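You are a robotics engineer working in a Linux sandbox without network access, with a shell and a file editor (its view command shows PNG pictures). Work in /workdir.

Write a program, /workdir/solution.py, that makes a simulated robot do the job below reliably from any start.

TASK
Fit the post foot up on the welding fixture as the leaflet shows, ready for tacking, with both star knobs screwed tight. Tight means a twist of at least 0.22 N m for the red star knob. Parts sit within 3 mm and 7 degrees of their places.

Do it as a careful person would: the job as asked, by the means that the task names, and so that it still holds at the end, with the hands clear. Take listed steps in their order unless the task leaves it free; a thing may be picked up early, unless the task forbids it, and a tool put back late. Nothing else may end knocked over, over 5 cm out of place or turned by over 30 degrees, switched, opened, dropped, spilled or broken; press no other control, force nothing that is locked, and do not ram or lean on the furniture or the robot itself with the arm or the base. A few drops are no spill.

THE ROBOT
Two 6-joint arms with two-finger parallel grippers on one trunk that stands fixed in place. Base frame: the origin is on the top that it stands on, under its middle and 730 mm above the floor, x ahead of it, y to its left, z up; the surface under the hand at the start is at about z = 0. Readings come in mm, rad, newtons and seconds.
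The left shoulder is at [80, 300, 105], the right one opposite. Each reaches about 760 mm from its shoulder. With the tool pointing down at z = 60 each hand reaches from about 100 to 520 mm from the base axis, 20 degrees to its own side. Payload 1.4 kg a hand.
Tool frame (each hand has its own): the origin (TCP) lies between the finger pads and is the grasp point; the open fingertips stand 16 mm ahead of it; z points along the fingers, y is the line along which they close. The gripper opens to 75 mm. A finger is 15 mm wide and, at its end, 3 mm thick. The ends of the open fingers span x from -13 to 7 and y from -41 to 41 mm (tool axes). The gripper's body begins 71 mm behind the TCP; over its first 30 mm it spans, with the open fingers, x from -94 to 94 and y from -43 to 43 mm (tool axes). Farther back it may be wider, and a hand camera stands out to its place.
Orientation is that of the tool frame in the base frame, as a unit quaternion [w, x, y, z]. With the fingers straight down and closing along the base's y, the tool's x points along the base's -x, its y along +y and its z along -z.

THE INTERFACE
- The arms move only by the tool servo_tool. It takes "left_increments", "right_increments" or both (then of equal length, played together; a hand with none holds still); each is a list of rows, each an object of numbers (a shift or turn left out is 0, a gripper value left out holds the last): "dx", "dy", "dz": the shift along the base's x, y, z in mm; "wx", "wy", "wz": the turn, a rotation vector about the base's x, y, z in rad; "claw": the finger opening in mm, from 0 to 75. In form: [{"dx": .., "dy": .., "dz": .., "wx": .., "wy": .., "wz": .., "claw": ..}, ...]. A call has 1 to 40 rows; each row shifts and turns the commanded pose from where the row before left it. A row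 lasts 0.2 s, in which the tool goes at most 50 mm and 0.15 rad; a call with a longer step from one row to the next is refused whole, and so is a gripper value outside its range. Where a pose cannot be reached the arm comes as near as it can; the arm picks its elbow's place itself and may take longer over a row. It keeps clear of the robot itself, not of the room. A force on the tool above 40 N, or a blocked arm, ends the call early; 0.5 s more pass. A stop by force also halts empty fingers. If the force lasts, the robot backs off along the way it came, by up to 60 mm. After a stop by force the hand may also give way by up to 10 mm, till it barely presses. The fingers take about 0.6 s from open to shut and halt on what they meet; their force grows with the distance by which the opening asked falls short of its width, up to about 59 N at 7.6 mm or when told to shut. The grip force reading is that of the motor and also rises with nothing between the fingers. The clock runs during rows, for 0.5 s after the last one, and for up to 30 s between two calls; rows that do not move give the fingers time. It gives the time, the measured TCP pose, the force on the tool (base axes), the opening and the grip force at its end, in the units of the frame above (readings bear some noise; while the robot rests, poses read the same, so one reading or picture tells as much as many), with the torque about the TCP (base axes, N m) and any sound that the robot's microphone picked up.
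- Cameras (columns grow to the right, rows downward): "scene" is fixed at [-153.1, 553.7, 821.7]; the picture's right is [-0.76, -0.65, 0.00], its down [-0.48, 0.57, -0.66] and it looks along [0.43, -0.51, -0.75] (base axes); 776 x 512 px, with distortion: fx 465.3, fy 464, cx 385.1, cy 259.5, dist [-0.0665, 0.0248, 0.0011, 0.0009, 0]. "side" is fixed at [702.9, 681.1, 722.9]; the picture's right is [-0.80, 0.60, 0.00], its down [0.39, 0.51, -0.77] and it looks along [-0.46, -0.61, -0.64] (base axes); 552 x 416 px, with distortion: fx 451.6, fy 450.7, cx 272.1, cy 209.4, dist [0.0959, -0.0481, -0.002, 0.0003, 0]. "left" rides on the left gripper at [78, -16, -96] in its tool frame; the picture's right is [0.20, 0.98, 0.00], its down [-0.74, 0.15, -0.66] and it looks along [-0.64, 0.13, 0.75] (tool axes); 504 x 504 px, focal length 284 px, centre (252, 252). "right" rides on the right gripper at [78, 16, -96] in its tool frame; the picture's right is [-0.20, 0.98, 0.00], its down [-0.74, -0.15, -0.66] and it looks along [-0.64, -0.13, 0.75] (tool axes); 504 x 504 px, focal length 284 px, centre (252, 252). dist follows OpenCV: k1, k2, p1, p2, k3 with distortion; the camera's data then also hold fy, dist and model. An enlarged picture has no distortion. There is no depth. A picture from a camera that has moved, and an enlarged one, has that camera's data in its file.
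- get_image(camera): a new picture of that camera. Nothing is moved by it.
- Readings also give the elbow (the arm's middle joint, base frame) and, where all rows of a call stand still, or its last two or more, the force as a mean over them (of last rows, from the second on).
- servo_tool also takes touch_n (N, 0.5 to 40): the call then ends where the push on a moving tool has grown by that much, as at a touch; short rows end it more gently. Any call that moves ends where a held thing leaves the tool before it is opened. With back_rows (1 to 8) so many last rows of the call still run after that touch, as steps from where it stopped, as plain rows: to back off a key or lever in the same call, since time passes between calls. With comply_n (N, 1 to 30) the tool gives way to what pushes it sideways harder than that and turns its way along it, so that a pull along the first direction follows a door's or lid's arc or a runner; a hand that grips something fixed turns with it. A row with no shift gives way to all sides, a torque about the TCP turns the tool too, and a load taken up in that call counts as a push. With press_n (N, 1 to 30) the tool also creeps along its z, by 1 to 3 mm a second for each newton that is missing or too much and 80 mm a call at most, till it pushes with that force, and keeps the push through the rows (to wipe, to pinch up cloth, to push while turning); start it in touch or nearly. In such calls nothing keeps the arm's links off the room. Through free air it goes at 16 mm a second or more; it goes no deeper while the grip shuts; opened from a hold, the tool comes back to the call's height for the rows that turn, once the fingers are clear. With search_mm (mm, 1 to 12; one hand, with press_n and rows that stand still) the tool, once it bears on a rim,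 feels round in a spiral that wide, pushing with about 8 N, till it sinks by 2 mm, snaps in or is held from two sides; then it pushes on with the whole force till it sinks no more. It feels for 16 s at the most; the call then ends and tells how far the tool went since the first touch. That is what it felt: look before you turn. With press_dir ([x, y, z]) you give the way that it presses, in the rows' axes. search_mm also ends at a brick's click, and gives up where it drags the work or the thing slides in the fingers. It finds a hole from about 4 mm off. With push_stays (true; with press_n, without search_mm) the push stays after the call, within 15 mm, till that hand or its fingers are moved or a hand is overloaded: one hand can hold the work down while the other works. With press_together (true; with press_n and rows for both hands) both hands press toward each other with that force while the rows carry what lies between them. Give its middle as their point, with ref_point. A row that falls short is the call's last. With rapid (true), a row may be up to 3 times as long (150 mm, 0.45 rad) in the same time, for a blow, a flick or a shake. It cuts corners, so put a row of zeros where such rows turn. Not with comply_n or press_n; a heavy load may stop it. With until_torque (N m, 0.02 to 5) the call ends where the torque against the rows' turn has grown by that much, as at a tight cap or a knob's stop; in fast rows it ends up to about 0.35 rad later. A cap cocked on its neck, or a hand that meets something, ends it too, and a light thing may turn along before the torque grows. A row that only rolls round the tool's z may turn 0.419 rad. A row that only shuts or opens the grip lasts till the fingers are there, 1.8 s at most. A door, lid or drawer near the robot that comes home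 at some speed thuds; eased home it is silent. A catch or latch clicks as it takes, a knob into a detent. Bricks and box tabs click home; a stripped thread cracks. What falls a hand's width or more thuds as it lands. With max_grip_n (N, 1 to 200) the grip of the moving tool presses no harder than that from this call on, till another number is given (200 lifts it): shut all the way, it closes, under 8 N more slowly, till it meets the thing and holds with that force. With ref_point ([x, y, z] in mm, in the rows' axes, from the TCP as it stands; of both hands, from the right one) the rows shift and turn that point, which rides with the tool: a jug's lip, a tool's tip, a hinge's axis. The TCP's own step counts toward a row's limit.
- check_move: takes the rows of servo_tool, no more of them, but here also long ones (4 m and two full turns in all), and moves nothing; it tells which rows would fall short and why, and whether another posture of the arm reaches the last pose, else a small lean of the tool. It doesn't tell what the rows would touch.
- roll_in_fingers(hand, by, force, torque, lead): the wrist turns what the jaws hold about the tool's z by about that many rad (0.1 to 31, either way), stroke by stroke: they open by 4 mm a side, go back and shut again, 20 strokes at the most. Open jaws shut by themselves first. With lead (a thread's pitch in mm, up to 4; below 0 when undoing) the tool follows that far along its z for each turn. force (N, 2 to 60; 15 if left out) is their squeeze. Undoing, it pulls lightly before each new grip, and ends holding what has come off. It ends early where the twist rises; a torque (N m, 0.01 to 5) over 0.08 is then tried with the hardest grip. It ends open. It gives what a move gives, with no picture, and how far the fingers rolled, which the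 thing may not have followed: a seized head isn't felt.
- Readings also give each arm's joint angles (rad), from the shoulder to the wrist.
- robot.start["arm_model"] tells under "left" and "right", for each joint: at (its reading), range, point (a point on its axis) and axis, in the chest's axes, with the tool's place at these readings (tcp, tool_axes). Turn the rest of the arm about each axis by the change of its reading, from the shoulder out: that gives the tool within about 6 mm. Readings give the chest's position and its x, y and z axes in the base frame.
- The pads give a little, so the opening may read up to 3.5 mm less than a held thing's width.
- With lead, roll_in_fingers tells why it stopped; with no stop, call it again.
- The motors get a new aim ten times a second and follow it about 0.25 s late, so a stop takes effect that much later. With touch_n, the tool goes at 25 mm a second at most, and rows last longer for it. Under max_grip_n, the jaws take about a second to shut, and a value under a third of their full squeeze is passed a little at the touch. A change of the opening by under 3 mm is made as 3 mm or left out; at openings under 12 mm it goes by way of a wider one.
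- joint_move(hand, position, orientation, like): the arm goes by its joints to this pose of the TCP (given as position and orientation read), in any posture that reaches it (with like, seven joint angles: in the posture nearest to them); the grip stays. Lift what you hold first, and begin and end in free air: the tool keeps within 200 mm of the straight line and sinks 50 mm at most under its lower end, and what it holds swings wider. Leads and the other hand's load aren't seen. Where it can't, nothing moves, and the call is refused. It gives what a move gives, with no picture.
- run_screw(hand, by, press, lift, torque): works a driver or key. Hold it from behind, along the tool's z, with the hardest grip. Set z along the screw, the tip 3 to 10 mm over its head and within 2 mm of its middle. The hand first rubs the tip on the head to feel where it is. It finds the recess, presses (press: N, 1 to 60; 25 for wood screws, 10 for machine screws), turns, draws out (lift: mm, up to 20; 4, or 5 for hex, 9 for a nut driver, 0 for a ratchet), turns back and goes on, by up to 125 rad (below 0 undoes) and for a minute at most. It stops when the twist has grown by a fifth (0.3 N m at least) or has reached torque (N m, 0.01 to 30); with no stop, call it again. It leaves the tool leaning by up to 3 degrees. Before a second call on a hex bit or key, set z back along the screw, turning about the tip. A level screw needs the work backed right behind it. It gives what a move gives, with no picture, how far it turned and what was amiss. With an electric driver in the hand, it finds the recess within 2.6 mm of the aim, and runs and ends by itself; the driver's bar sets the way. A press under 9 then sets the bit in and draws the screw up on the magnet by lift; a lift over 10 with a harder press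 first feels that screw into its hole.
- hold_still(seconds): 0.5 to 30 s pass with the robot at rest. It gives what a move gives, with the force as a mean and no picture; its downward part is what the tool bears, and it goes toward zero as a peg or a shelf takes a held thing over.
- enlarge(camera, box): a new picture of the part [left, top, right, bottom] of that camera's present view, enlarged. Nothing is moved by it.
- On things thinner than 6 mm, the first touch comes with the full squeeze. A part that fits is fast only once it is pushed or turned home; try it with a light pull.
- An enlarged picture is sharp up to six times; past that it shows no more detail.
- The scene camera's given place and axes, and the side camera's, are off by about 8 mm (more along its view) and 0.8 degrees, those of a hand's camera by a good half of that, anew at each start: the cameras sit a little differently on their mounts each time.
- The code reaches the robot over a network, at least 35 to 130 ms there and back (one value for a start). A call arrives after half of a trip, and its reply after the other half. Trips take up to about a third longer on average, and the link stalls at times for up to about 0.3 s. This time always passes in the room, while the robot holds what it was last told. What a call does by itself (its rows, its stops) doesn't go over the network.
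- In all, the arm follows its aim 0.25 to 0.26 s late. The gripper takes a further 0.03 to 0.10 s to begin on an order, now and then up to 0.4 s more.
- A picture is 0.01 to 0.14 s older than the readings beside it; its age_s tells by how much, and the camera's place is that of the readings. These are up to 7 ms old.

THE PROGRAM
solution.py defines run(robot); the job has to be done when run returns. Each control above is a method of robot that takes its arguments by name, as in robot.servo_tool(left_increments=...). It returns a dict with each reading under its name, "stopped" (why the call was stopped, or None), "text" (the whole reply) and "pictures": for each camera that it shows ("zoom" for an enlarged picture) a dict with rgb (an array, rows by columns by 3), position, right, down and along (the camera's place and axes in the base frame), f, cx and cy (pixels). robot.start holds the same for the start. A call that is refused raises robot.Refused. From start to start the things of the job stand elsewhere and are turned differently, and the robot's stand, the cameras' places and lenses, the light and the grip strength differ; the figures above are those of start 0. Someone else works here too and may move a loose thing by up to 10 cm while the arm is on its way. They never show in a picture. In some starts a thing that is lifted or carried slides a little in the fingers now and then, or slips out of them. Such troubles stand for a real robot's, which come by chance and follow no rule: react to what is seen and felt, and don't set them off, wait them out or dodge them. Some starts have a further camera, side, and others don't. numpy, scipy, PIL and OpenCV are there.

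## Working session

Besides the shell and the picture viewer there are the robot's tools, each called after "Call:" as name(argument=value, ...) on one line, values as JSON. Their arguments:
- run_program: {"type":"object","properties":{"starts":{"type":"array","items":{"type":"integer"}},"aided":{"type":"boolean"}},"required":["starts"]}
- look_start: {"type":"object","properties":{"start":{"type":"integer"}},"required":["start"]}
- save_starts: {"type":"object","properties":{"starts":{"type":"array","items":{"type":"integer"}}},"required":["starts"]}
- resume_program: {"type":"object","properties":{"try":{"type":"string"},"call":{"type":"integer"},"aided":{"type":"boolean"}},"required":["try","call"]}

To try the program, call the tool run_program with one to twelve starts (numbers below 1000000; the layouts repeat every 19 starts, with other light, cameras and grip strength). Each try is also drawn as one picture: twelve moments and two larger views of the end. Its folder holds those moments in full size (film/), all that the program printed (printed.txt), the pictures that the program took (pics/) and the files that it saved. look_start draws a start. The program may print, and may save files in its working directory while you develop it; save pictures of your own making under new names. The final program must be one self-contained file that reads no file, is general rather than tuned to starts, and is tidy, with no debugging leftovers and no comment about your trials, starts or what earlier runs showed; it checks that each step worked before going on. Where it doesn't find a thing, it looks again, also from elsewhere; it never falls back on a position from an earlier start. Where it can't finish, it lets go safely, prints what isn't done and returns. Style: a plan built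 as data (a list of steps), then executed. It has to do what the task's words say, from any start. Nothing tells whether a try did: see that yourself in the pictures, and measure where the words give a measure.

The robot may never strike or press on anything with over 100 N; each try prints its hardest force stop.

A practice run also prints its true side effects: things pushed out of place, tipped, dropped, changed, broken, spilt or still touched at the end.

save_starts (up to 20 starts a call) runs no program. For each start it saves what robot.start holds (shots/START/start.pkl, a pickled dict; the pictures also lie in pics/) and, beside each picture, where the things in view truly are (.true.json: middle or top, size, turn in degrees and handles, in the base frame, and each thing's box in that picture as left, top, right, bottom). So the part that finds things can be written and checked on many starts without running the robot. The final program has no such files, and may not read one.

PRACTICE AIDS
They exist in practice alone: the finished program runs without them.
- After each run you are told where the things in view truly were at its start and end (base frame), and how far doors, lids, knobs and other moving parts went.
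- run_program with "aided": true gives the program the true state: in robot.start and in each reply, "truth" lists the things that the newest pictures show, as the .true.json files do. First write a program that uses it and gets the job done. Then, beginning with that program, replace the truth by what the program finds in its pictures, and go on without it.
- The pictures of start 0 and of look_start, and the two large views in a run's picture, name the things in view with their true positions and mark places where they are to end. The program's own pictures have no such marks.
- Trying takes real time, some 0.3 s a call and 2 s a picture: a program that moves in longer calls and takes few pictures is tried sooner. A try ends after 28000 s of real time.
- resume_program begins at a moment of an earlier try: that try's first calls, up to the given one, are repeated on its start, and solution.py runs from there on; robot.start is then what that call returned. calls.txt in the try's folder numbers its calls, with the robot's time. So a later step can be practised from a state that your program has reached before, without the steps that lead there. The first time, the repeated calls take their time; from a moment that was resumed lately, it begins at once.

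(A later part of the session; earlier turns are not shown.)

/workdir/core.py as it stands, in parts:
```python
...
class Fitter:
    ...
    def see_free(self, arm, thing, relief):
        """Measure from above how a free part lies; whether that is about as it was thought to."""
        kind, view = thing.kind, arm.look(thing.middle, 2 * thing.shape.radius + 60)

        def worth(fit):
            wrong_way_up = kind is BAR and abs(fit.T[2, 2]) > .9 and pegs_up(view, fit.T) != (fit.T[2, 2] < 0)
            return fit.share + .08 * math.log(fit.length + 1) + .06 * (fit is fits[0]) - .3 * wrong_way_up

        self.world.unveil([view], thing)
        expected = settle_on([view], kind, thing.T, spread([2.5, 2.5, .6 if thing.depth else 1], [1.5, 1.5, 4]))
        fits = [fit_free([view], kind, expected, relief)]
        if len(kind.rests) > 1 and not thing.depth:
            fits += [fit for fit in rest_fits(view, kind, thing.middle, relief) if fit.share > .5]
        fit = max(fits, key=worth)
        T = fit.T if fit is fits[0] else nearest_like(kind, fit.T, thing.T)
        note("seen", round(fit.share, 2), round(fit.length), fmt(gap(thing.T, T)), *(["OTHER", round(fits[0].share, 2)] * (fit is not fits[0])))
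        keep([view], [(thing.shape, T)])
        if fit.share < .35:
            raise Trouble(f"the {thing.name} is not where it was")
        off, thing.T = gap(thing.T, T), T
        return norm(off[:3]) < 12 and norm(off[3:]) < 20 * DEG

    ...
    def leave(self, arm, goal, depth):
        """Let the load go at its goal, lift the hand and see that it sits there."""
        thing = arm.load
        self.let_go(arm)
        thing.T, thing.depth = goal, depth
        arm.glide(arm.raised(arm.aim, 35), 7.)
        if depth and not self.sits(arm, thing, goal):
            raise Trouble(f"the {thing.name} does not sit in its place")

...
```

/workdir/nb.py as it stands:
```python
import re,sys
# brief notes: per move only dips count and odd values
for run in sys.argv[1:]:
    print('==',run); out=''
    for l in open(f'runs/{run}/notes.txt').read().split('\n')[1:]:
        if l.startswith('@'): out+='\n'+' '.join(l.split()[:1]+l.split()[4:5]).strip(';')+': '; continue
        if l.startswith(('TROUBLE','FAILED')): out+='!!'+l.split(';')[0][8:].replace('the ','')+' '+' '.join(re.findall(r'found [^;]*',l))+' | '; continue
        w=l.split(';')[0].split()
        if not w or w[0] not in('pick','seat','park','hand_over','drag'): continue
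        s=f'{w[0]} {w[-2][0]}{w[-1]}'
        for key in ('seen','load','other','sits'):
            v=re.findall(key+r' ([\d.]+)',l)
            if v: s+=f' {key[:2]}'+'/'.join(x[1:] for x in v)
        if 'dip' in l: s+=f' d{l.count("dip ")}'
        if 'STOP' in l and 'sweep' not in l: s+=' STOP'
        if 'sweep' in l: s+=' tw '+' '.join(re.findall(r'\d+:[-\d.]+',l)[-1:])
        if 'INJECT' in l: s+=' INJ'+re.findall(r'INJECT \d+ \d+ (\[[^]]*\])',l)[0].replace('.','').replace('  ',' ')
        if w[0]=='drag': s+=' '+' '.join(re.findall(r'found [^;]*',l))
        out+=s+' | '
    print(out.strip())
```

Call:
run_program(starts=[38,40,41,42,44,45,50,51,54,56], aided=true)

```text
start 38: the program ran to its end; ended at 1431 s after 361 calls; force stops 0; side effects: none; picture: runs/040_start38/film.png
truly, at the start (base frame, mm): slotted sole plate middle [420.0, -320.0, 18.0], turned -90.0 degrees; crown plate middle [420.0, -460.0, 17.0], turned -90.0 degrees; socket pipe middle [402.0, -62.0, 43.0], turned -85.0 degrees; rest bar middle [190.0, 440.0, 14.0], turned -87.0 degrees; locating pin middle [576.0, 173.0, 24.0], turned -176.0 degrees; clamp strap middle [485.0, 299.0, 6.0], turned -63.0 degrees; gusset plate middle [272.0, -479.0, 31.0], turned -90.0 degrees; cheek plate middle [272.0, -330.0, 40.0], turned -90.0 degrees; web plate middle [272.0, -408.0, 36.0], turned -90.0 degrees; rest bar middle [99.0, 24.0, 14.0], turned 115.0 degrees; locating pin middle [150.0, 321.0, 24.0], turned 100.0 degrees; heel post middle [364.0, 427.0, 21.0], turned 104.0 degrees; clamp strap middle [163.0, 111.0, 6.0], turned -154.0 degrees; gusset plate middle [328.0, -479.0, 31.0], turned -90.0 degrees; cheek plate middle [328.0, -330.0, 40.0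], turned -90.0 degrees; web plate middle [328.0, -408.0, 36.0], turned -90.0 degrees
truly, at the end (base frame, mm): slotted sole plate middle [406.0, -60.0, 16.0], turned -90.0 degrees; crown plate middle [420.0, -460.0, 17.0], turned -90.0 degrees; socket pipe middle [472.0, -53.0, 11.0], turned -91.0 degrees; rest bar middle [305.0, -35.0, 25.0], turned -90.0 degrees; locating pin middle [305.0, -125.0, 35.0], turned 108.0 degrees; heel post middle [397.0, 32.0, 21.0], turned 91.0 degrees; clamp strap middle [485.0, 299.0, 6.0], turned -63.0 degrees; gusset plate middle [272.0, -479.0, 31.0], turned -90.0 degrees; cheek plate middle [272.0, -330.0, 40.0], turned -90.0 degrees; web plate middle [272.0, -408.0, 36.0], turned -90.0 degrees; rest bar middle [305.0, -95.0, 25.0], turned -89.0 degrees; locating pin middle [305.0, -5.0, 35.0], turned 63.0 degrees; heel post middle [364.0, 427.0, 21.0], turned 104.0 degrees; clamp strap middle [163.0, 111.0, 6.0], turned -154.0 degrees; gusset plate middle [328.0, -479.0, 31.0], turned -90.0 degrees; cheek plate middle [328.0, -330.0, 40.0], turned -90.0 degrees
FAILED 6 there is no way to move the sole plate

start 40: the program ran to its end; ended at 9210 s after 2056 calls; force stops 0; side effects: none; picture: runs/040_start40/film.png
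truly, at the start (base frame, mm): slotted sole plate middle [420.0, -420.0, 18.0], turned -90.0 degrees; crown plate middle [424.0, -555.0, 17.0], turned -89.0 degrees; socket pipe middle [507.0, -164.0, 43.0], turned -97.0 degrees; rest bar middle [487.0, 96.0, 14.0], turned 41.0 degrees; locating pin middle [190.0, 242.0, 24.0], turned 152.0 degrees; heel post middle [427.0, 279.0, 21.0], turned 147.0 degrees; clamp strap middle [185.0, -3.0, 6.0], turned -30.0 degrees; gusset plate middle [272.0, -579.0, 31.0], turned -90.0 degrees; cheek plate middle [272.0, -430.0, 40.0], turned -90.0 degrees; web plate middle [272.0, -508.0, 36.0], turned -90.0 degrees; rest bar middle [140.0, -111.0, 14.0], turned 154.0 degrees; locating pin middle [398.0, 336.0, 24.0], turned -141.0 degrees; heel post middle [104.0, 40.0, 21.0], turned 171.0 degrees; clamp strap middle [136.0, 124.0, 6.0], turned -4.0 degrees; gusset plate middle [328.0, -579.0, 31.0], turned -90.0 degrees; cheek plate middle [328.0, -430.0, 40.0], turned -90.0 degrees
truly, at the end (base frame, mm): slotted sole plate middle [306.0, -165.0, 42.0], turned 90.0 degrees; crown plate middle [424.0, -555.0, 17.0], turned -89.0 degrees; socket pipe middle [507.0, -164.0, 43.0], turned -97.0 degrees; rest bar middle [305.0, -135.0, 25.0], turned 90.0 degrees; locating pin middle [305.0, -225.0, 35.0], turned 101.0 degrees; heel post middle [427.0, 279.0, 21.0], turned 147.0 degrees; clamp strap middle [185.0, -3.0, 6.0], turned -30.0 degrees; gusset plate middle [306.0, -131.0, 59.0], turned 90.0 degrees; cheek plate middle [321.0, -165.0, 68.0], turned -89.0 degrees; web plate middle [272.0, -508.0, 36.0], turned -90.0 degrees; rest bar middle [305.0, -195.0, 25.0], turned 90.0 degrees; locating pin middle [305.0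, -105.0, 35.0], turned 122.0 degrees; heel post middle [104.0, 40.0, 21.0], turned 171.0 degrees; clamp strap middle [136.0, 124.0, 6.0], turned -4.0 degrees; gusset plate middle [361.0, -464.0, 14.0], turned -91.0 degrees; cheek plate middle [328.0, -430.0, 40.0], turned -90.0 degrees
FAILED 12 no gusset plate was found
FAILED 14 no cheek plate was found

start 41: the program ran to its end; ended at 5805 s after 1327 calls; force stops 0; side effects: none; picture: runs/040_start41/film.png
truly, at the start (base frame, mm): slotted sole plate middle [370.0, -70.0, 18.0], turned -90.0 degrees; crown plate middle [371.0, -208.0, 17.0], turned -86.0 degrees; socket pipe middle [348.0, 94.0, 43.0], turned -59.0 degrees; rest bar middle [428.0, 346.0, 14.0], turned -17.0 degrees; locating pin middle [83.0, 500.0, 24.0], turned 79.0 degrees; heel post middle [470.0, 588.0, 21.0], turned -78.0 degrees; clamp strap middle [332.0, 541.0, 8.0], turned -113.0 degrees; gusset plate middle [222.0, -229.0, 31.0], turned -90.0 degrees; cheek plate middle [222.0, -80.0, 40.0], turned -90.0 degrees; web plate middle [222.0, -158.0, 36.0], turned -90.0 degrees; rest bar middle [160.0, 554.0, 17.0], turned 81.0 degrees; locating pin middle [423.0, 564.0, 24.0], turned -130.0 degrees; heel post middle [412.0, 513.0, 21.0], turned -7.0 degrees; clamp strap middle [125.0, 408.0, 6.0], turned -22.0 degrees; gusset plate middle [278.0, -229.0, 31.0], turned -90.0 degrees; cheek plate middle [278.0, -80.0, 40.0], turned -90.0 degrees
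truly, at the end (base frame, mm): slotted sole plate middle [255.0, 185.0, 42.0], turned -90.0 degrees; crown plate middle [254.0, 184.0, 99.0], turned -90.0 degrees; socket pipe middle [254.0, 183.0, 89.0], turned 152.0 degrees; rest bar middle [255.0, 155.0, 25.0], turned -90.0 degrees; locating pin middle [255.0, 125.0, 35.0], turned -115.0 degrees; heel post middle [470.0, 588.0, 21.0], turned -78.0 degrees; clamp strap middle [332.0, 541.0, 8.0], turned -113.0 degrees; gusset plate middle [228.0, -228.0, 38.0], turned -87.0 degrees; cheek plate middle [240.0, 184.0, 68.0], turned 90.0 degrees; web plate middle [255.0, 167.0, 76.0], turned -180.0 degrees; rest bar middle [255.0, 215.0, 25.0], turned -90.0 degrees; locating pin middle [255.0, 245.0, 35.0], turned 100.0 degrees; heel post middle [412.0, 513.0, 21.0], turned -7.0 degrees; clamp strap middle [125.0, 408.0, 6.0], turned -22.0 degrees; gusset plate middle [255.0, 219.0, 59.0], turned 90.0 degrees; cheek plate middle [270.0, 184.0, 68.0], turned 90.0 degrees
FAILED 12 no gusset plate was found

start 42: the program ran to its end; ended at 3720 s after 966 calls; force stops 0; side effects: none; picture: runs/040_start42/film.png
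truly, at the start (base frame, mm): slotted sole plate middle [420.0, -170.0, 18.0], turned -90.0 degrees; crown plate middle [413.0, -310.0, 17.0], turned -88.0 degrees; socket pipe middle [466.0, 102.0, 43.0], turned -110.0 degrees; rest bar middle [551.0, 391.0, 14.0], turned 4.0 degrees; locating pin middle [499.0, 460.0, 24.0], turned -163.0 degrees; heel post middle [165.0, 341.0, 21.0], turned -16.0 degrees; clamp strap middle [167.0, 271.0, 6.0], turned -92.0 degrees; gusset plate middle [272.0, -329.0, 31.0], turned -90.0 degrees; cheek plate middle [272.0, -180.0, 40.0], turned -90.0 degrees; web plate middle [272.0, -258.0, 36.0], turned -90.0 degrees; rest bar middle [571.0, 318.0, 14.0], turned -88.0 degrees; locating pin middle [311.0, 600.0, 24.0], turned -142.0 degrees; heel post middle [226.0, 415.0, 21.0], turned -55.0 degrees; clamp strap middle [330.0, 298.0, 8.0], turned 19.0 degrees; gusset plate middle [328.0, -329.0, 31.0], turned -90.0 degrees; cheek plate middle [328.0, -180.0, 40.0], turned -90.0 degrees
truly, at the end (base frame, mm): slotted sole plate middle [305.0, 84.0, 42.0], turned -90.0 degrees; crown plate middle [413.0, -310.0, 17.0], turned -88.0 degrees; socket pipe middle [466.0, 102.0, 43.0], turned -110.0 degrees; rest bar middle [305.0, 115.0, 25.0], turned -90.0 degrees; locating pin middle [305.0, 25.0, 35.0], turned 93.0 degrees; heel post middle [165.0, 341.0, 21.0], turned -16.0 degrees; clamp strap middle [167.0, 271.0, 6.0], turned -92.0 degrees; gusset plate middle [305.0, 50.0, 59.0], turned -90.0 degrees; cheek plate middle [289.0, 84.0, 68.0], turned -90.0 degrees; web plate middle [306.0, -207.0, 48.0], turned -74.0 degrees; rest bar middle [305.0, 55.0, 25.0], turned -90.0 degrees; locating pin middle [305.0,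 145.0, 35.0], turned 79.0 degrees; heel post middle [226.0, 415.0, 21.0], turned -55.0 degrees; clamp strap middle [330.0, 298.0, 8.0], turned 19.0 degrees; gusset plate middle [304.0, 118.0, 59.0], turned 90.0 degrees; cheek plate middle [319.0, 84.0, 68.0], turned -90.0 degrees
FAILED 16 no web plate was found

start 44: the program ran to its end; ended at 5453 s after 1341 calls; force stops 0; side effects: none; picture: runs/040_start44/film.png
truly, at the start (base frame, mm): slotted sole plate middle [420.0, -420.0, 18.0], turned -90.0 degrees; crown plate middle [427.0, -559.0, 17.0], turned -91.0 degrees; socket pipe middle [486.0, -174.0, 43.0], turned -51.0 degrees; rest bar middle [477.0, 14.0, 14.0], turned -151.0 degrees; locating pin middle [233.0, 220.0, 24.0], turned -168.0 degrees; heel post middle [445.0, 240.0, 21.0], turned -71.0 degrees; clamp strap middle [546.0, 154.0, 6.0], turned -130.0 degrees; gusset plate middle [272.0, -579.0, 31.0], turned -90.0 degrees; cheek plate middle [272.0, -430.0, 40.0], turned -90.0 degrees; web plate middle [272.0, -508.0, 36.0], turned -90.0 degrees; rest bar middle [393.0, 39.0, 14.0], turned 105.0 degrees; locating pin middle [115.0, -43.0, 24.0], turned 0.0 degrees; heel post middle [423.0, -43.0, 21.0], turned 163.0 degrees; clamp strap middle [135.0, 68.0, 6.0], turned -31.0 degrees; gusset plate middle [328.0, -579.0, 31.0], turned -90.0 degrees; cheek plate middle [328.0, -430.0, 40.0], turned -90.0 degrees
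truly, at the end (base frame, mm): slotted sole plate middle [306.0, -166.0, 42.0], turned 90.0 degrees; crown plate middle [305.0, -167.0, 99.0], turned 90.0 degrees; socket pipe middle [305.0, -167.0, 89.0], turned 16.0 degrees; rest bar middle [305.0, -195.0, 25.0], turned -90.0 degrees; locating pin middle [305.0, -105.0, 35.0], turned 11.0 degrees; heel post middle [445.0, 240.0, 21.0], turned -71.0 degrees; clamp strap middle [546.0, 154.0, 6.0], turned -130.0 degrees; gusset plate middle [306.0, -200.0, 59.0], turned -91.0 degrees; cheek plate middle [290.0, -166.0, 68.0], turned -90.0 degrees; web plate middle [305.0, -149.0, 76.0], turned 180.0 degrees; rest bar middle [305.0, -135.0, 25.0], turned 90.0 degrees; locating pin middle [305.0, -225.0, 35.0], turned 12.0 degrees; heel post middle [423.0, -43.0, 21.0], turned 163.0 degrees; clamp strap middle [135.0, 68.0, 6.0], turned -31.0 degrees; gusset plate middle [306.0, -132.0, 59.0], turned 90.0 degrees; cheek plate middle [321.0, -166.0, 68.0], turned 90.0 degrees

start 45: the program ran to its end; ended at 4710 s after 1157 calls; force stops 0; side effects: none; picture: runs/040_start45/film.png
truly, at the start (base frame, mm): slotted sole plate middle [420.0, -220.0, 18.0], turned -90.0 degrees; crown plate middle [411.0, -356.0, 17.0], turned -90.0 degrees; socket pipe middle [472.0, 53.0, 43.0], turned -115.0 degrees; rest bar middle [371.0, 559.0, 14.0], turned 46.0 degrees; locating pin middle [298.0, 253.0, 31.0], turned -36.0 degrees; heel post middle [144.0, -10.0, 21.0], turned -118.0 degrees; clamp strap middle [473.0, 448.0, 6.0], turned 141.0 degrees; gusset plate middle [272.0, -379.0, 31.0], turned -90.0 degrees; cheek plate middle [272.0, -230.0, 40.0], turned -90.0 degrees; web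 plate middle [272.0, -308.0, 36.0], turned -90.0 degrees; rest bar middle [211.0, 334.0, 17.0], turned 68.0 degrees; locating pin middle [398.0, 492.0, 24.0], turned 17.0 degrees; heel post middle [213.0, 164.0, 21.0], turned -45.0 degrees; clamp strap middle [473.0, 128.0, 6.0], turned 112.0 degrees; gusset plate middle [328.0, -379.0, 31.0], turned -90.0 degrees; cheek plate middle [328.0, -230.0, 40.0], turned -90.0 degrees
truly, at the end (base frame, mm): slotted sole plate middle [305.0, 36.0, 42.0], turned -90.0 degrees; crown plate middle [304.0, 36.0, 99.0], turned 90.0 degrees; socket pipe middle [304.0, 35.0, 89.0], turned -159.0 degrees; rest bar middle [305.0, 65.0, 25.0], turned -90.0 degrees; locating pin middle [305.0, -25.0, 35.0], turned 163.0 degrees; heel post middle [144.0, -10.0, 21.0], turned -118.0 degrees; clamp strap middle [473.0, 448.0, 6.0], turned 141.0 degrees; gusset plate middle [305.0, 1.0, 59.0], turned -90.0 degrees; cheek plate middle [289.0, 36.0, 68.0], turned -90.0 degrees; web plate middle [304.0, 53.0, 76.0], turned 0.0 degrees; rest bar middle [305.0, 5.0, 25.0], turned 90.0 degrees; locating pin middle [305.0, 95.0, 35.0], turned -101.0 degrees; heel post middle [213.0, 164.0, 21.0], turned -45.0 degrees; clamp strap middle [473.0, 128.0, 6.0], turned 112.0 degrees; gusset plate middle [305.0, 70.0, 59.0], turned 90.0 degrees; cheek plate middle [319.0, 36.0, 68.0], turned -90.0 degrees

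start 50: the program ran to its end; ended at 5651 s after 1360 calls; force stops 0; side effects: none; picture: runs/040_start50/film.png
truly, at the start (base frame, mm): slotted sole plate middle [420.0, -220.0, 18.0], turned -90.0 degrees; crown plate middle [421.0, -353.0, 17.0], turned -97.0 degrees; socket pipe middle [433.0, -7.0, 43.0], turned -58.0 degrees; rest bar middle [501.0, 471.0, 14.0], turned -149.0 degrees; locating pin middle [518.0, 252.0, 24.0], turned 30.0 degrees; heel post middle [211.0, 33.0, 21.0], turned -49.0 degrees; clamp strap middle [479.0, 187.0, 6.0], turned 180.0 degrees; gusset plate middle [272.0, -379.0, 31.0], turned -90.0 degrees; cheek plate middle [272.0, -230.0, 40.0], turned -90.0 degrees; web plate middle [272.0, -308.0, 36.0], turned -90.0 degrees; rest bar middle [298.0, 522.0, 16.0], turned -166.0 degrees; locating pin middle [473.0, 51.0, 24.0], turned -43.0 degrees; heel post middle [424.0, 131.0, 21.0], turned 154.0 degrees; clamp strap middle [387.0, 252.0, 15.0], turned 43.0 degrees; gusset plate middle [328.0, -379.0, 31.0], turned -90.0 degrees; cheek plate middle [328.0, -230.0, 40.0], turned -90.0 degrees
truly, at the end (base frame, mm): slotted sole plate middle [305.0, 34.0, 42.0], turned -90.0 degrees; crown plate middle [304.0, 34.0, 99.0], turned 90.0 degrees; socket pipe middle [304.0, 33.0, 89.0], turned -56.0 degrees; rest bar middle [305.0, 5.0, 25.0], turned 90.0 degrees; locating pin middle [305.0, 95.0, 35.0], turned -57.0 degrees; heel post middle [211.0, 33.0, 21.0], turned -49.0 degrees; clamp strap middle [479.0, 187.0, 6.0], turned 180.0 degrees; gusset plate middle [305.0, 69.0, 59.0], turned 90.0 degrees; cheek plate middle [290.0, 34.0, 68.0], turned -90.0 degrees; web plate middle [305.0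, 17.0, 76.0], turned -180.0 degrees; rest bar middle [305.0, 65.0, 25.0], turned 90.0 degrees; locating pin middle [305.0, -25.0, 35.0], turned -103.0 degrees; heel post middle [424.0, 131.0, 21.0], turned 154.0 degrees; clamp strap middle [387.0, 252.0, 15.0], turned 43.0 degrees; gusset plate middle [365.0, -230.0, 19.0], turned 0.0 degrees; cheek plate middle [320.0, 34.0, 68.0], turned 90.0 degrees
FAILED 12 there is no way to move the gusset plate

start 51: the program ran to its end; ended at 1662 s after 509 calls; force stops 0; side effects: none; picture: runs/040_start51/film.png
truly, at the start (base frame, mm): slotted sole plate middle [420.0, -220.0, 18.0], turned -90.0 degrees; crown plate middle [419.0, -366.0, 17.0], turned -91.0 degrees; socket pipe middle [400.0, 3.0, 43.0], turned -76.0 degrees; rest bar middle [380.0, 537.0, 14.0], turned 63.0 degrees; locating pin middle [566.0, 361.0, 24.0], turned 22.0 degrees; heel post middle [360.0, 225.0, 10.0], turned 68.0 degrees; clamp strap middle [583.0, 203.0, 6.0], turned 122.0 degrees; gusset plate middle [272.0, -379.0, 31.0], turned -90.0 degrees; cheek plate middle [272.0, -230.0, 40.0], turned -90.0 degrees; web plate middle [272.0, -308.0, 36.0], turned -90.0 degrees; rest bar middle [493.0, 369.0, 14.0], turned 124.0 degrees; locating pin middle [191.0, 314.0, 24.0], turned 28.0 degrees; heel post middle [133.0, 160.0, 21.0], turned -127.0 degrees; clamp strap middle [139.0, 77.0, 6.0], turned -124.0 degrees; gusset plate middle [328.0, -379.0, 31.0], turned -90.0 degrees; cheek plate middle [328.0, -230.0, 40.0], turned -90.0 degrees
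truly, at the end (base frame, mm): slotted sole plate middle [306.0, 34.0, 42.0], turned -90.0 degrees; crown plate middle [306.0, 35.0, 99.0], turned 90.0 degrees; socket pipe middle [306.0, 35.0, 89.0], turned -75.0 degrees; rest bar middle [305.0, 65.0, 25.0], turned 90.0 degrees; locating pin middle [305.0, 95.0, 35.0], turned -56.0 degrees; heel post middle [360.0, 225.0, 10.0], turned 68.0 degrees; clamp strap middle [583.0, 203.0, 6.0], turned 122.0 degrees; gusset plate middle [306.0, 0.0, 59.0], turned -90.0 degrees; cheek plate middle [290.0, 35.0, 68.0], turned 90.0 degrees; web plate middle [306.0, 18.0, 76.0], turned 0.0 degrees; rest bar middle [305.0, 5.0, 25.0], turned 90.0 degrees; locating pin middle [305.0, -25.0, 35.0], turned -108.0 degrees; heel post middle [133.0, 160.0, 21.0], turned -127.0 degrees; clamp strap middle [139.0, 77.0, 6.0], turned -124.0 degrees; gusset plate middle [306.0, 69.0, 59.0], turned 91.0 degrees; cheek plate middle [320.0, 35.0, 68.0], turned -90.0 degrees

start 54: the program ran to its end; ended at 232 s after 60 calls; force stops 0; side effects: none; picture: runs/040_start54/film.png
truly, at the start (base frame, mm): slotted sole plate middle [320.0, -70.0, 18.0], turned -90.0 degrees; crown plate middle [323.0, -212.0, 17.0], turned -85.0 degrees; socket pipe middle [321.0, 130.0, 43.0], turned -71.0 degrees; rest bar middle [51.0, 458.0, 14.0], turned -137.0 degrees; locating pin middle [401.0, 447.0, 24.0], turned -17.0 degrees; heel post middle [369.0, 186.0, 21.0], turned 180.0 degrees; clamp strap middle [498.0, 428.0, 6.0], turned 171.0 degrees; gusset plate middle [172.0, -229.0, 31.0], turned -90.0 degrees; cheek plate middle [172.0, -80.0, 40.0], turned -90.0 degrees; web plate middle [172.0, -158.0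, 36.0], turned -90.0 degrees; rest bar middle [130.0, 650.0, 14.0], turned 9.0 degrees; locating pin middle [322.0, 604.0, 24.0], turned 86.0 degrees; heel post middle [414.0, 248.0, 21.0], turned 29.0 degrees; clamp strap middle [320.0, 303.0, 6.0], turned -98.0 degrees; gusset plate middle [228.0, -229.0, 31.0], turned -90.0 degrees; cheek plate middle [228.0, -80.0, 40.0], turned -90.0 degrees
truly, at the end (base frame, mm): slotted sole plate middle [320.0, -70.0, 18.0], turned -90.0 degrees; crown plate middle [323.0, -212.0, 17.0], turned -85.0 degrees; socket pipe middle [321.0, 130.0, 43.0], turned -71.0 degrees; rest bar middle [51.0, 458.0, 14.0], turned -137.0 degrees; locating pin middle [401.0, 447.0, 24.0], turned -17.0 degrees; heel post middle [369.0, 186.0, 21.0], turned 180.0 degrees; clamp strap middle [498.0, 428.0, 6.0], turned 171.0 degrees; gusset plate middle [172.0, -229.0, 31.0], turned -90.0 degrees; cheek plate middle [172.0, -80.0, 40.0], turned -90.0 degrees; web plate middle [172.0, -158.0, 36.0], turned -90.0 degrees; rest bar middle [130.0, 650.0, 14.0], turned 9.0 degrees; locating pin middle [322.0, 604.0, 24.0], turned 86.0 degrees; heel post middle [414.0, 248.0, 21.0], turned 29.0 degrees; clamp strap middle [320.0, 303.0, 6.0], turned -98.0 degrees; gusset plate middle [228.0, -229.0, 31.0], turned -90.0 degrees; cheek plate middle [228.0, -80.0, 40.0], turned -90.0 degrees
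TROUBLE the right arm could not be calibrated

start 56: the program ran to its end; ended at 6740 s after 1688 calls; force stops 0; side effects: none; picture: runs/040_start56/film.png
truly, at the start (base frame, mm): slotted sole plate middle [420.0, -170.0, 18.0], turned -90.0 degrees; crown plate middle [420.0, -310.0, 17.0], turned -90.0 degrees; socket pipe middle [469.0, -32.0, 43.0], turned -89.0 degrees; rest bar middle [148.0, 101.0, 14.0], turned -126.0 degrees; locating pin middle [394.0, 203.0, 24.0], turned -38.0 degrees; heel post middle [461.0, 247.0, 21.0], turned 42.0 degrees; clamp strap middle [446.0, 80.0, 6.0], turned -44.0 degrees; gusset plate middle [272.0, -329.0, 31.0], turned -90.0 degrees; cheek plate middle [272.0, -180.0, 40.0], turned -90.0 degrees; web plate middle [272.0, -258.0, 36.0], turned -90.0 degrees; rest bar middle [165.0, 239.0, 14.0], turned -139.0 degrees; locating pin middle [168.0, 433.0, 24.0], turned -2.0 degrees; heel post middle [489.0, 141.0, 21.0], turned -24.0 degrees; clamp strap middle [155.0, 346.0, 6.0], turned -158.0 degrees; gusset plate middle [328.0, -329.0, 31.0], turned -90.0 degrees; cheek plate middle [328.0, -180.0, 40.0], turned -90.0 degrees
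truly, at the end (base frame, mm): slotted sole plate middle [305.0, 85.0, 42.0], turned -90.0 degrees; crown plate middle [420.0, -310.0, 17.0], turned -90.0 degrees; socket pipe middle [469.0, -32.0, 43.0], turned -89.0 degrees; rest bar middle [305.0, 55.0, 25.0], turned -90.0 degrees; locating pin middle [305.0, 25.0, 35.0], turned 29.0 degrees; heel post middle [461.0, 247.0, 21.0], turned 42.0 degrees; clamp strap middle [446.0, 80.0, 6.0], turned -44.0 degrees; gusset plate middle [306.0, 51.0, 59.0], turned -90.0 degrees; cheek plate middle [320.0, 85.0, 68.0], turned -89.0 degrees; web plate middle [305.0, 102.0, 76.0], turned 1.0 degrees; rest bar middle [305.0, 115.0, 25.0], turned 90.0 degrees; locating pin middle [305.0, 145.0, 35.0], turned -168.0 degrees; heel post middle [489.0, 141.0, 21.0], turned -24.0 degrees; clamp strap middle [155.0, 346.0, 6.0], turned -158.0 degrees; gusset plate middle [287.0, 126.0, 49.0], turned 66.0 degrees; cheek plate middle [265.0, 73.0, 42.0], turned 63.0 degrees
FAILED 16 no web plate was found
free the right arm was INJ
```

```bash
cd /workdir; python3 nb.py 040_start38 040_start40 040_start41 040_start42 040_start44 | sed 's/ plate//g; s/right arm was INJ//g; s/left arm was INJ//g; s/does not sit in its place/nosit/g; s/there is no way to move/NOWAY/g; s/is not where it was/notthere/g; s/  */ /g' | grep -v '^@[0-5] ' | cut -c1-900
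```

```text
== 040_start38
@6 627: pick r1.2 se.72 | seat r0.2 INJ[309 -72 139] | !! found sole [407. -61. 15.] 0.87 | !!NOWAY sole found sole [407. -60. 15.] 0.87 | !!NOWAY sole found sole [407. -60. 15.] 0.87 | !!NOWAY sole found sole [407. -60. 16.] 0.87 | !!NOWAY sole found sole [407. -60. 15.] 0.87 | !!NOWAY sole found sole [407. -61. 15.] 0.86 | !!NOWAY sole found sole [407. -61. 16.] 0.86 | !!NOWAY sole found sole [407. -60. 16.] 0.87 | !!NOWAY sole found sole [407. -61. 15.] 0.87 | !!NOWAY sole found sole [407. -61. 16.] 0.87 | !!NOWAY sole found sole [407. -61. 15.] 0.87 | !!NOWAY sole | !! NOWAY sole | 
@19 1421:
== 040_start40
@6 622: pick r1.2 se.83 | seat r0.2 INJ[ 374 -290 111] | !! found sole [ 409. -317. 21.] 0.98 | pick r1.4 se.85 | seat r0.2 lo.78 si.82 d1 | 
@11 735: pick r1.0 se.78 | seat r0.2 INJ[ 379 -448 102] | !! | !!no gusset was found | pick r1.3 se.74 | seat r0.2 lo.6 si.69 d2 | 
@12 1624: !!no gusset was found | !!no gusset was found | !!no gusset was found | !!no gusset was found | !!2 no gusset was found | 
@13 4932: pick r1.1 se.79 | seat r0.2 INJ[ 324 -411 105] | !! | !!no cheek was found | pick r1.3 se.75 | seat r0.3 lo.77 si.66 d4 | 
@14 5775: !!no cheek was found | !!no cheek was found | !!no cheek was found | !!no cheek was found | !!4 no cheek was found | 
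@19 9189:
== 040_start41
@6 674: pick l1.3 se.67 | seat l0.2 lo.78 si.76 d1 | 
@11 728: pick r6.8 se.82 | park r5.7 INJ[ 289 -199 112] | !! found gusset [ 289. -226. 20.] -0.0 | pick r16.3 se.73 | hand_over r12.7 lo.82 ot.78/.87 | seat l0.3 lo.71 si.74 d2 | 
@12 1574: pick r1.8 se.83 | seat r0.7 INJ[ 244 -196 122] | !! found gusset [553. 69. 17.] 0.0 | !!NOWAY gusset found gusset [536. 63. 17.] 0.75 | !!NOWAY gusset found gusset [548. 69. 10.] -0.32 | !!NOWAY gusset | !!no gusset was found found gusset [537. 68. 11.] -0.47 | !!NOWAY gusset found gusset [537. 66. 10.] -0.46 | !!NOWAY gusset | !!no gusset was found | !!2 no gusset was found | 
@13 4377: pick l1.0 se.69 | seat l0.2 INJ[272 -79 119] | !! found cheek [247. -85. 20.] 0.0 | pick r13.7 se.79 | hand_over r10.8 lo.8 ot.72/.69 | seat l0.2 lo.71 si.67 d3 | 
@14 4569: pick l1.0 se.24 | !!cheek notthere found cheek [207. -77. 47.] -0.97 | pick r12.2 se.6 | hand_over r11.0 INJ[209 -71 117] | !! found cheek [159. -76. 3.] -0.0 | pick r14.5 se.71 | hand_over r11.1 STOP | !!right arm was stopped in row 5 (right hand): held thing left tool found cheek [162. -79. 2.] -0.0 | pick r14.6 se.64 | hand_over r11.1 lo.83 ot.59/.6 | seat l0.2 lo.69 si.69 d4 | 
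@15 5009: pick l1.7 se.76 | seat l0.4 lo.22 | !!web does not show in left hand | seat l0.4 lo.36 si.79 d1 | 
@16 5075: pick l1.7 se.77 | seat l0.4 INJ[271 -46 131] | !! found web [ 262. -173. 42.] 0.0 | pick r14.3 se.77 | hand_over r13.1 lo.77 ot.63/.62 | seat l1.0 lo.79 si.71 d1 | 
@17 5622: pick r3.7 se.84 | seat r1.9 lo.75 si.68 d1 | 
@18 5670: pick l2.0 se.7 | seat l0.6 INJ[335 102 126] | !! found socket pipe [380. 55. 10.] 0.0 | pick r4.9 se.66 | seat r1.8 lo.86 si.93 d1 | 
@19 5795:
== 040_start42
@6 1137: pick r1.5 se.78 | seat r0.4 INJ[405 -48 120] | !! found sole [ 419. -160. 18.] 1.0 | pick r1.5 se.69 | seat r0.4 lo.7 si.72 d1 | 
@11 1270: pick r1.6 se.78 | seat r0.6 lo.69 si.61 d1 | 
@12 1330: pick r1.3 se.89 | seat r0.3 lo.59 si.6 d3 | 
@13 1374: pick r1.6 se.76 | seat r0.6 lo.71 si.6 d1 | 
@14 1412: pick r1.6 se.75 | seat r0.6 lo.65 si.58 d1 | 
@15 1449: pick r2.0 se.78 | seat r0.9 lo.67 si.56 d1 | 
@16 1487: pick r2.0 se.81 | seat r0.7 INJ[ 334 -123 155] | !! | !!no web was found | !!no web was found | !!no web was found | !!6 no web was found | 
@19 3708:
== 040_start44
@6 668: pick r1.3 se.83 | seat r0.2 lo.74 si.75 d2 | 
@11 719: pick r1.1 se.81 | seat r0.2 lo.65 si.65 d4 | 
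@12 772: pick r1.0 se.75 | seat r0.2 INJ[ 328 -511 105] | !! | !!no gusset was found found gusset [ 281. -576. 29.] 1.0 | pick r1.4 se.79 | seat r0.3 lo.49 si.66 d3 | 
@13 1980: pick r1.2 se.83 | seat r0.3 INJ[ 334 -422 104] | !! found cheek [ 275. -363. 13.] -0.29 | pick r13.8 se.79 | hand_over r12.2 lo.83 ot.63/.61 | seat l1.5 lo.59 si.6 d7 | 
@14 2251: pick r1.2 se.29 | !!cheek notthere found cheek [ 271. -424. 46.] -0.32 | pick r13.5 se.39 | hand_over r12.3 INJ[ 312 -388 128] | !! found cheek [ 235. -537. 9.] -0.35 | pick r14.7 se.8 | hand_over r12.4 lo.74 ot.63/.61 | seat l1.8 lo.71 si.63 d2 | 
@15 2580: pick r1.4 se.75 | seat r0.4 STOP INJ[ 337 -505 102] | !! found web [ 335. -501. 46.] -0.61 | pick r15.1 se.53 | hand_over r13.9 STOP | !!right arm was stopped in row 26 (right hand): held thing left tool | !!no web was found | pick r1.5 se.87 | seat r0.4 lo.75 si.74 d1 | 
@16 4101: pick r17.8 se.75 | hand_over r14.5 INJ[ 489 -141 100] | !! found web [ 467. -132. 3.] -0.0 | pick r17.7 se.8 | hand_over r14.5 STOP | !!right arm was stopped in row 10 (right hand): held thing left tool found web [186. -46. 3.] 0.0 | pick l15.4 se.65 | hand_over l11.5 lo.61 ot.9/.93 | seat r0.4 lo.7/.7 si.66 d2 | 
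@17 5170: pick r2.2 se.84 | seat r0.6 INJ[ 430 -341 129] | !! found crown [ 441. -376. 17.] 0.95 | pick r3.1 se.85 | seat r1.0 lo.73 si.75 d2 | 
@18 5268: pick r2.3 se.11 | !!socket pipe notthere found socket pipe [ 457. -206. 10.] -0.0 | pick r4.2 se.73 | seat r1.7 INJ[ 355 -177 150] | !! found socket pipe [ 514. -192. 10.] -0.0 | pick r4.5 se.61 | seat r1.6 lo.75 si.74 d2 | 
@19 5443:
```

```bash
cd /workdir; python3 nb.py 040_start45 040_start50 040_start51 040_start56 | sed 's/ plate//g; s/right arm was INJ//g; s/left arm was INJ//g; s/does not sit in its place/nosit/g; s/there is no way to move/NOWAY/g; s/is not where it was/notthere/g; s/  */ /g' | grep -v '^@[0-5] ' | cut -c1-900; cat runs/040_start54/notes.txt | cut -c1-500
```

```text
== 040_start45
@6 628: pick r1.3 se.72 | seat r0.3 lo.73 si.74 d1 | 
@11 678: pick r1.2 se.75 | seat r0.4 INJ[ 396 -187 124] | !! found gusset [ 375. -296. 2.] -0.0 | drag r4.7 found gusset [ 391. -286. 2.] -0.0 | pick r16.4 se.52 | hand_over r12.8 lo.75 ot.78/.79 | seat l0.2 lo.67 si.73 d2 | 
@12 1837: pick r1.2 se.79 | seat r0.4 INJ[314 -11 114] | !! found gusset [334. -93. 26.] 0.0 | pick r15.8 se.73 STOP | !!right arm was stopped in row 4 (right hand): held thing left tool found gusset [334. -92. 26.] 0.0 | pick r17.0 se.74 | hand_over r12.4 lo.73 ot.81/.81 | seat l0.4 lo.63 si.61 d1 | 
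@13 2091: pick r1.5 se.76 | seat r0.7 lo.69 si.65 d2 | 
@14 2135: pick r1.4 se.72 | seat r0.6 INJ[ 318 -104 158] | !! found cheek [ 300. -158. 31.] -0.07 | pick r12.2 se.57 | hand_over r11.2 lo.57 ot.78/.81 | seat l0.2 lo.73 si.68 d2 | 
@15 2665: pick r1.8 se.78 | seat r0.7 INJ[ 377 -219 142] | !! | !!no web was found | pick r4.1 se.72 | seat r2.0 lo.69 si.7 d1 | 
@16 3476: pick r14.0 se.55 | !!right hand missed web found web [ 314. -293. 20.] 0.0 | pick r15.1 se.8 | hand_over r12.0 lo.7 ot.95/.97 | seat l0.8 lo.71 si.78 d1 | 
@17 4520: pick r2.3 se.81 | seat r0.9 INJ[ 423 -300 97] | !! found crown [ 418. -338. 17.] 1.0 | pick r2.3 se.82 | seat r0.9 lo.76 si.74 d2 | 
@18 4653: pick l2.4 se.77 | seat l0.7 lo.72 si.78 d1 | 
@19 4701:
== 040_start50
@6 643: pick r1.3 se.75 | seat r0.3 INJ[311 39 105] | !! found sole [378. 33. 28.] 1.0 | pick l2.3 se.83 | seat l0.3 lo.76 si.81 d2 | 
@11 759: pick r1.2 se.78 | seat r0.4 INJ[ 396 -196 122] | !! | !!no gusset was found | pick r1.6 se.8 | seat r0.4 lo.57 si.65 d1 | 
@12 1564: !!no gusset was found found gusset [ 620. -215. 8.] -0.6 | !!NOWAY gusset found gusset [281. 223. 27.] 0.36 | pick l17.2 se.53 | !!NOWAY gusset found gusset [ 634. -212. 20.] 0.87 | !!NOWAY gusset | !!no gusset was found found gusset [ 630. -213. 16.] 0.26 | !!NOWAY gusset | !!2 NOWAY gusset | 
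@13 4901: pick r1.3 se.76 | seat r0.3 INJ[321 36 122] | !! found cheek [348. -62. 26.] -0.0 | pick r13.7 se.82 | hand_over r10.6 lo.76 ot.64/.62 | seat l0.2 lo.72 si.69 d3 | 
@14 5136: pick r1.4 se.77 | seat r0.6 lo.69 si.66 d3 | 
@15 5186: pick r1.8 se.71 | seat r0.7 lo.77 si.61 d1 | 
@16 5226: pick r2.2 se.85 | seat r1.2 INJ[ 295 -290 114] | !! found web [ 257. -303. 18.] -0.01 | pick r15.0 se.75 | !!right hand missed web found web [ 291. -301. 20.] 0.0 | pick r15.9 se.79 | hand_over r12.8 lo.84 ot.8/.79 | seat l0.4 lo.71 si.67 d1 | 
@17 5494: pick r2.2 se.79 | seat r0.9 INJ[ 435 -314 90] | !! found crown [ 432. -347. 17.] 1.0 | pick r2.2 se.83 | seat r0.9 lo.76 si.74 d1 | 
@18 5595: pick l2.3 se.74 | seat l0.6 lo.82 si.81 d1 | 
@19 5642:
== 040_start51
@6 554: pick r1.3 se.66 | seat r0.2 lo.72 si.76 d2 | 
@11 602: pick r1.1 se.73 | seat r0.3 lo.54 si.77 d1 | 
@12 650: pick r1.1 se.81 | seat r0.3 INJ[310 -11 111] | !! found gusset [352. -62. 26.] 0.0 | drag r0.7 found gusset [368. -54. 26.] 0.0 | pick l19.6 se.71 | hand_over l15.0 lo.84 ot.88/.75 | seat r0.2 lo.56 si.68 d2 | 
@13 934: pick r1.2 se.68 | seat r0.3 INJ[324 24 120] | !! found cheek [376. 9. 26.] -0.0 | pick r14.0 se.73 | hand_over r10.8 lo.79 ot.68/.72 | seat l0.3 lo.65 si.64 d2 | 
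@14 1127: pick r1.2 se.69 | seat r0.3 INJ[293 23 131] | !! found cheek [263. 25. 37.] -0.45 | pick r6.4 se.77 | seat r1.7 lo.78 si.81 d1 | 
@15 1266: pick r1.7 se.77 | seat r0.8 INJ[ 378 -155 156] | !! found web [ 389. -228. 7.] 0.33 | pick r14.5 se.6 | hand_over r12.4 lo.73 ot.8/.83 | seat l1.1 lo.78 si.71 d1 | 
@16 1477: pick r1.7 se.81 | seat r0.4 lo.77 si.69 d1 | 
@17 1523: pick r1.8 se.75 | seat r0.7 lo.77 si.73 d1 | 
@18 1567: pick r2.4 se.12 | !!socket pipe notthere found socket pipe [449. -19. 10.] -0.0 | pick l4.5 se.72 | seat l1.6 lo.78 si.71 d2 | 
@19 1653:
== 040_start56
@6 750: pick r1.4 se.79 | seat r0.3 INJ[308 85 141] | !! found sole [334. 57. 42.] 1.0 | pick l2.9 se.78 | seat l0.2 lo.71 si.74 d2 | 
@11 890: pick r1.6 se.83 | seat r0.6 INJ[ 377 -173 123] | !! found gusset [ 357. -168. 10.] -0.46 | pick r16.8 se.92 | hand_over r11.7 lo.68 ot.65/.63 | seat l0.2 lo.66 si.62 d4 | 
@12 1179: pick r1.2 se.87 | seat r0.3 lo.58 si.58 d4 | 
@13 1228: pick r1.7 se.3 | !!cheek notthere | !!no cheek was found | pick r1.8 se.8 | seat r0.6 lo.68 si.64 d3 | 
@14 1987: pick l4.3 se.4 | !!left hand missed cheek found cheek [ 315. -181. 47.] -0.97 | pick r12.2 se.42 | hand_over r11.0 lo.62 ot.4/.41 | seat l0.2 lo.59 si.55 d1 | !!cheek nosit | 
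@15 2650: pick r1.9 se.73 | seat r0.8 STOP | !!right arm was stopped in row 7 (right hand): held thing left tool | !!no web was found | pick r3.4 se.82 | seat r0.8 lo.71/.73/.73/.69 d5 | !!web would not go in | seat r0.8 lo.69/.71/.62/.7 si.75 d10 | 
@16 3633: !!no web was found | !!no web was found | !!no web was found found web [ 330. -255. 45.] 1.0 | pick r2.5 se.79 | !!6 no web was found | 
@19 6737:

views 23; 
```

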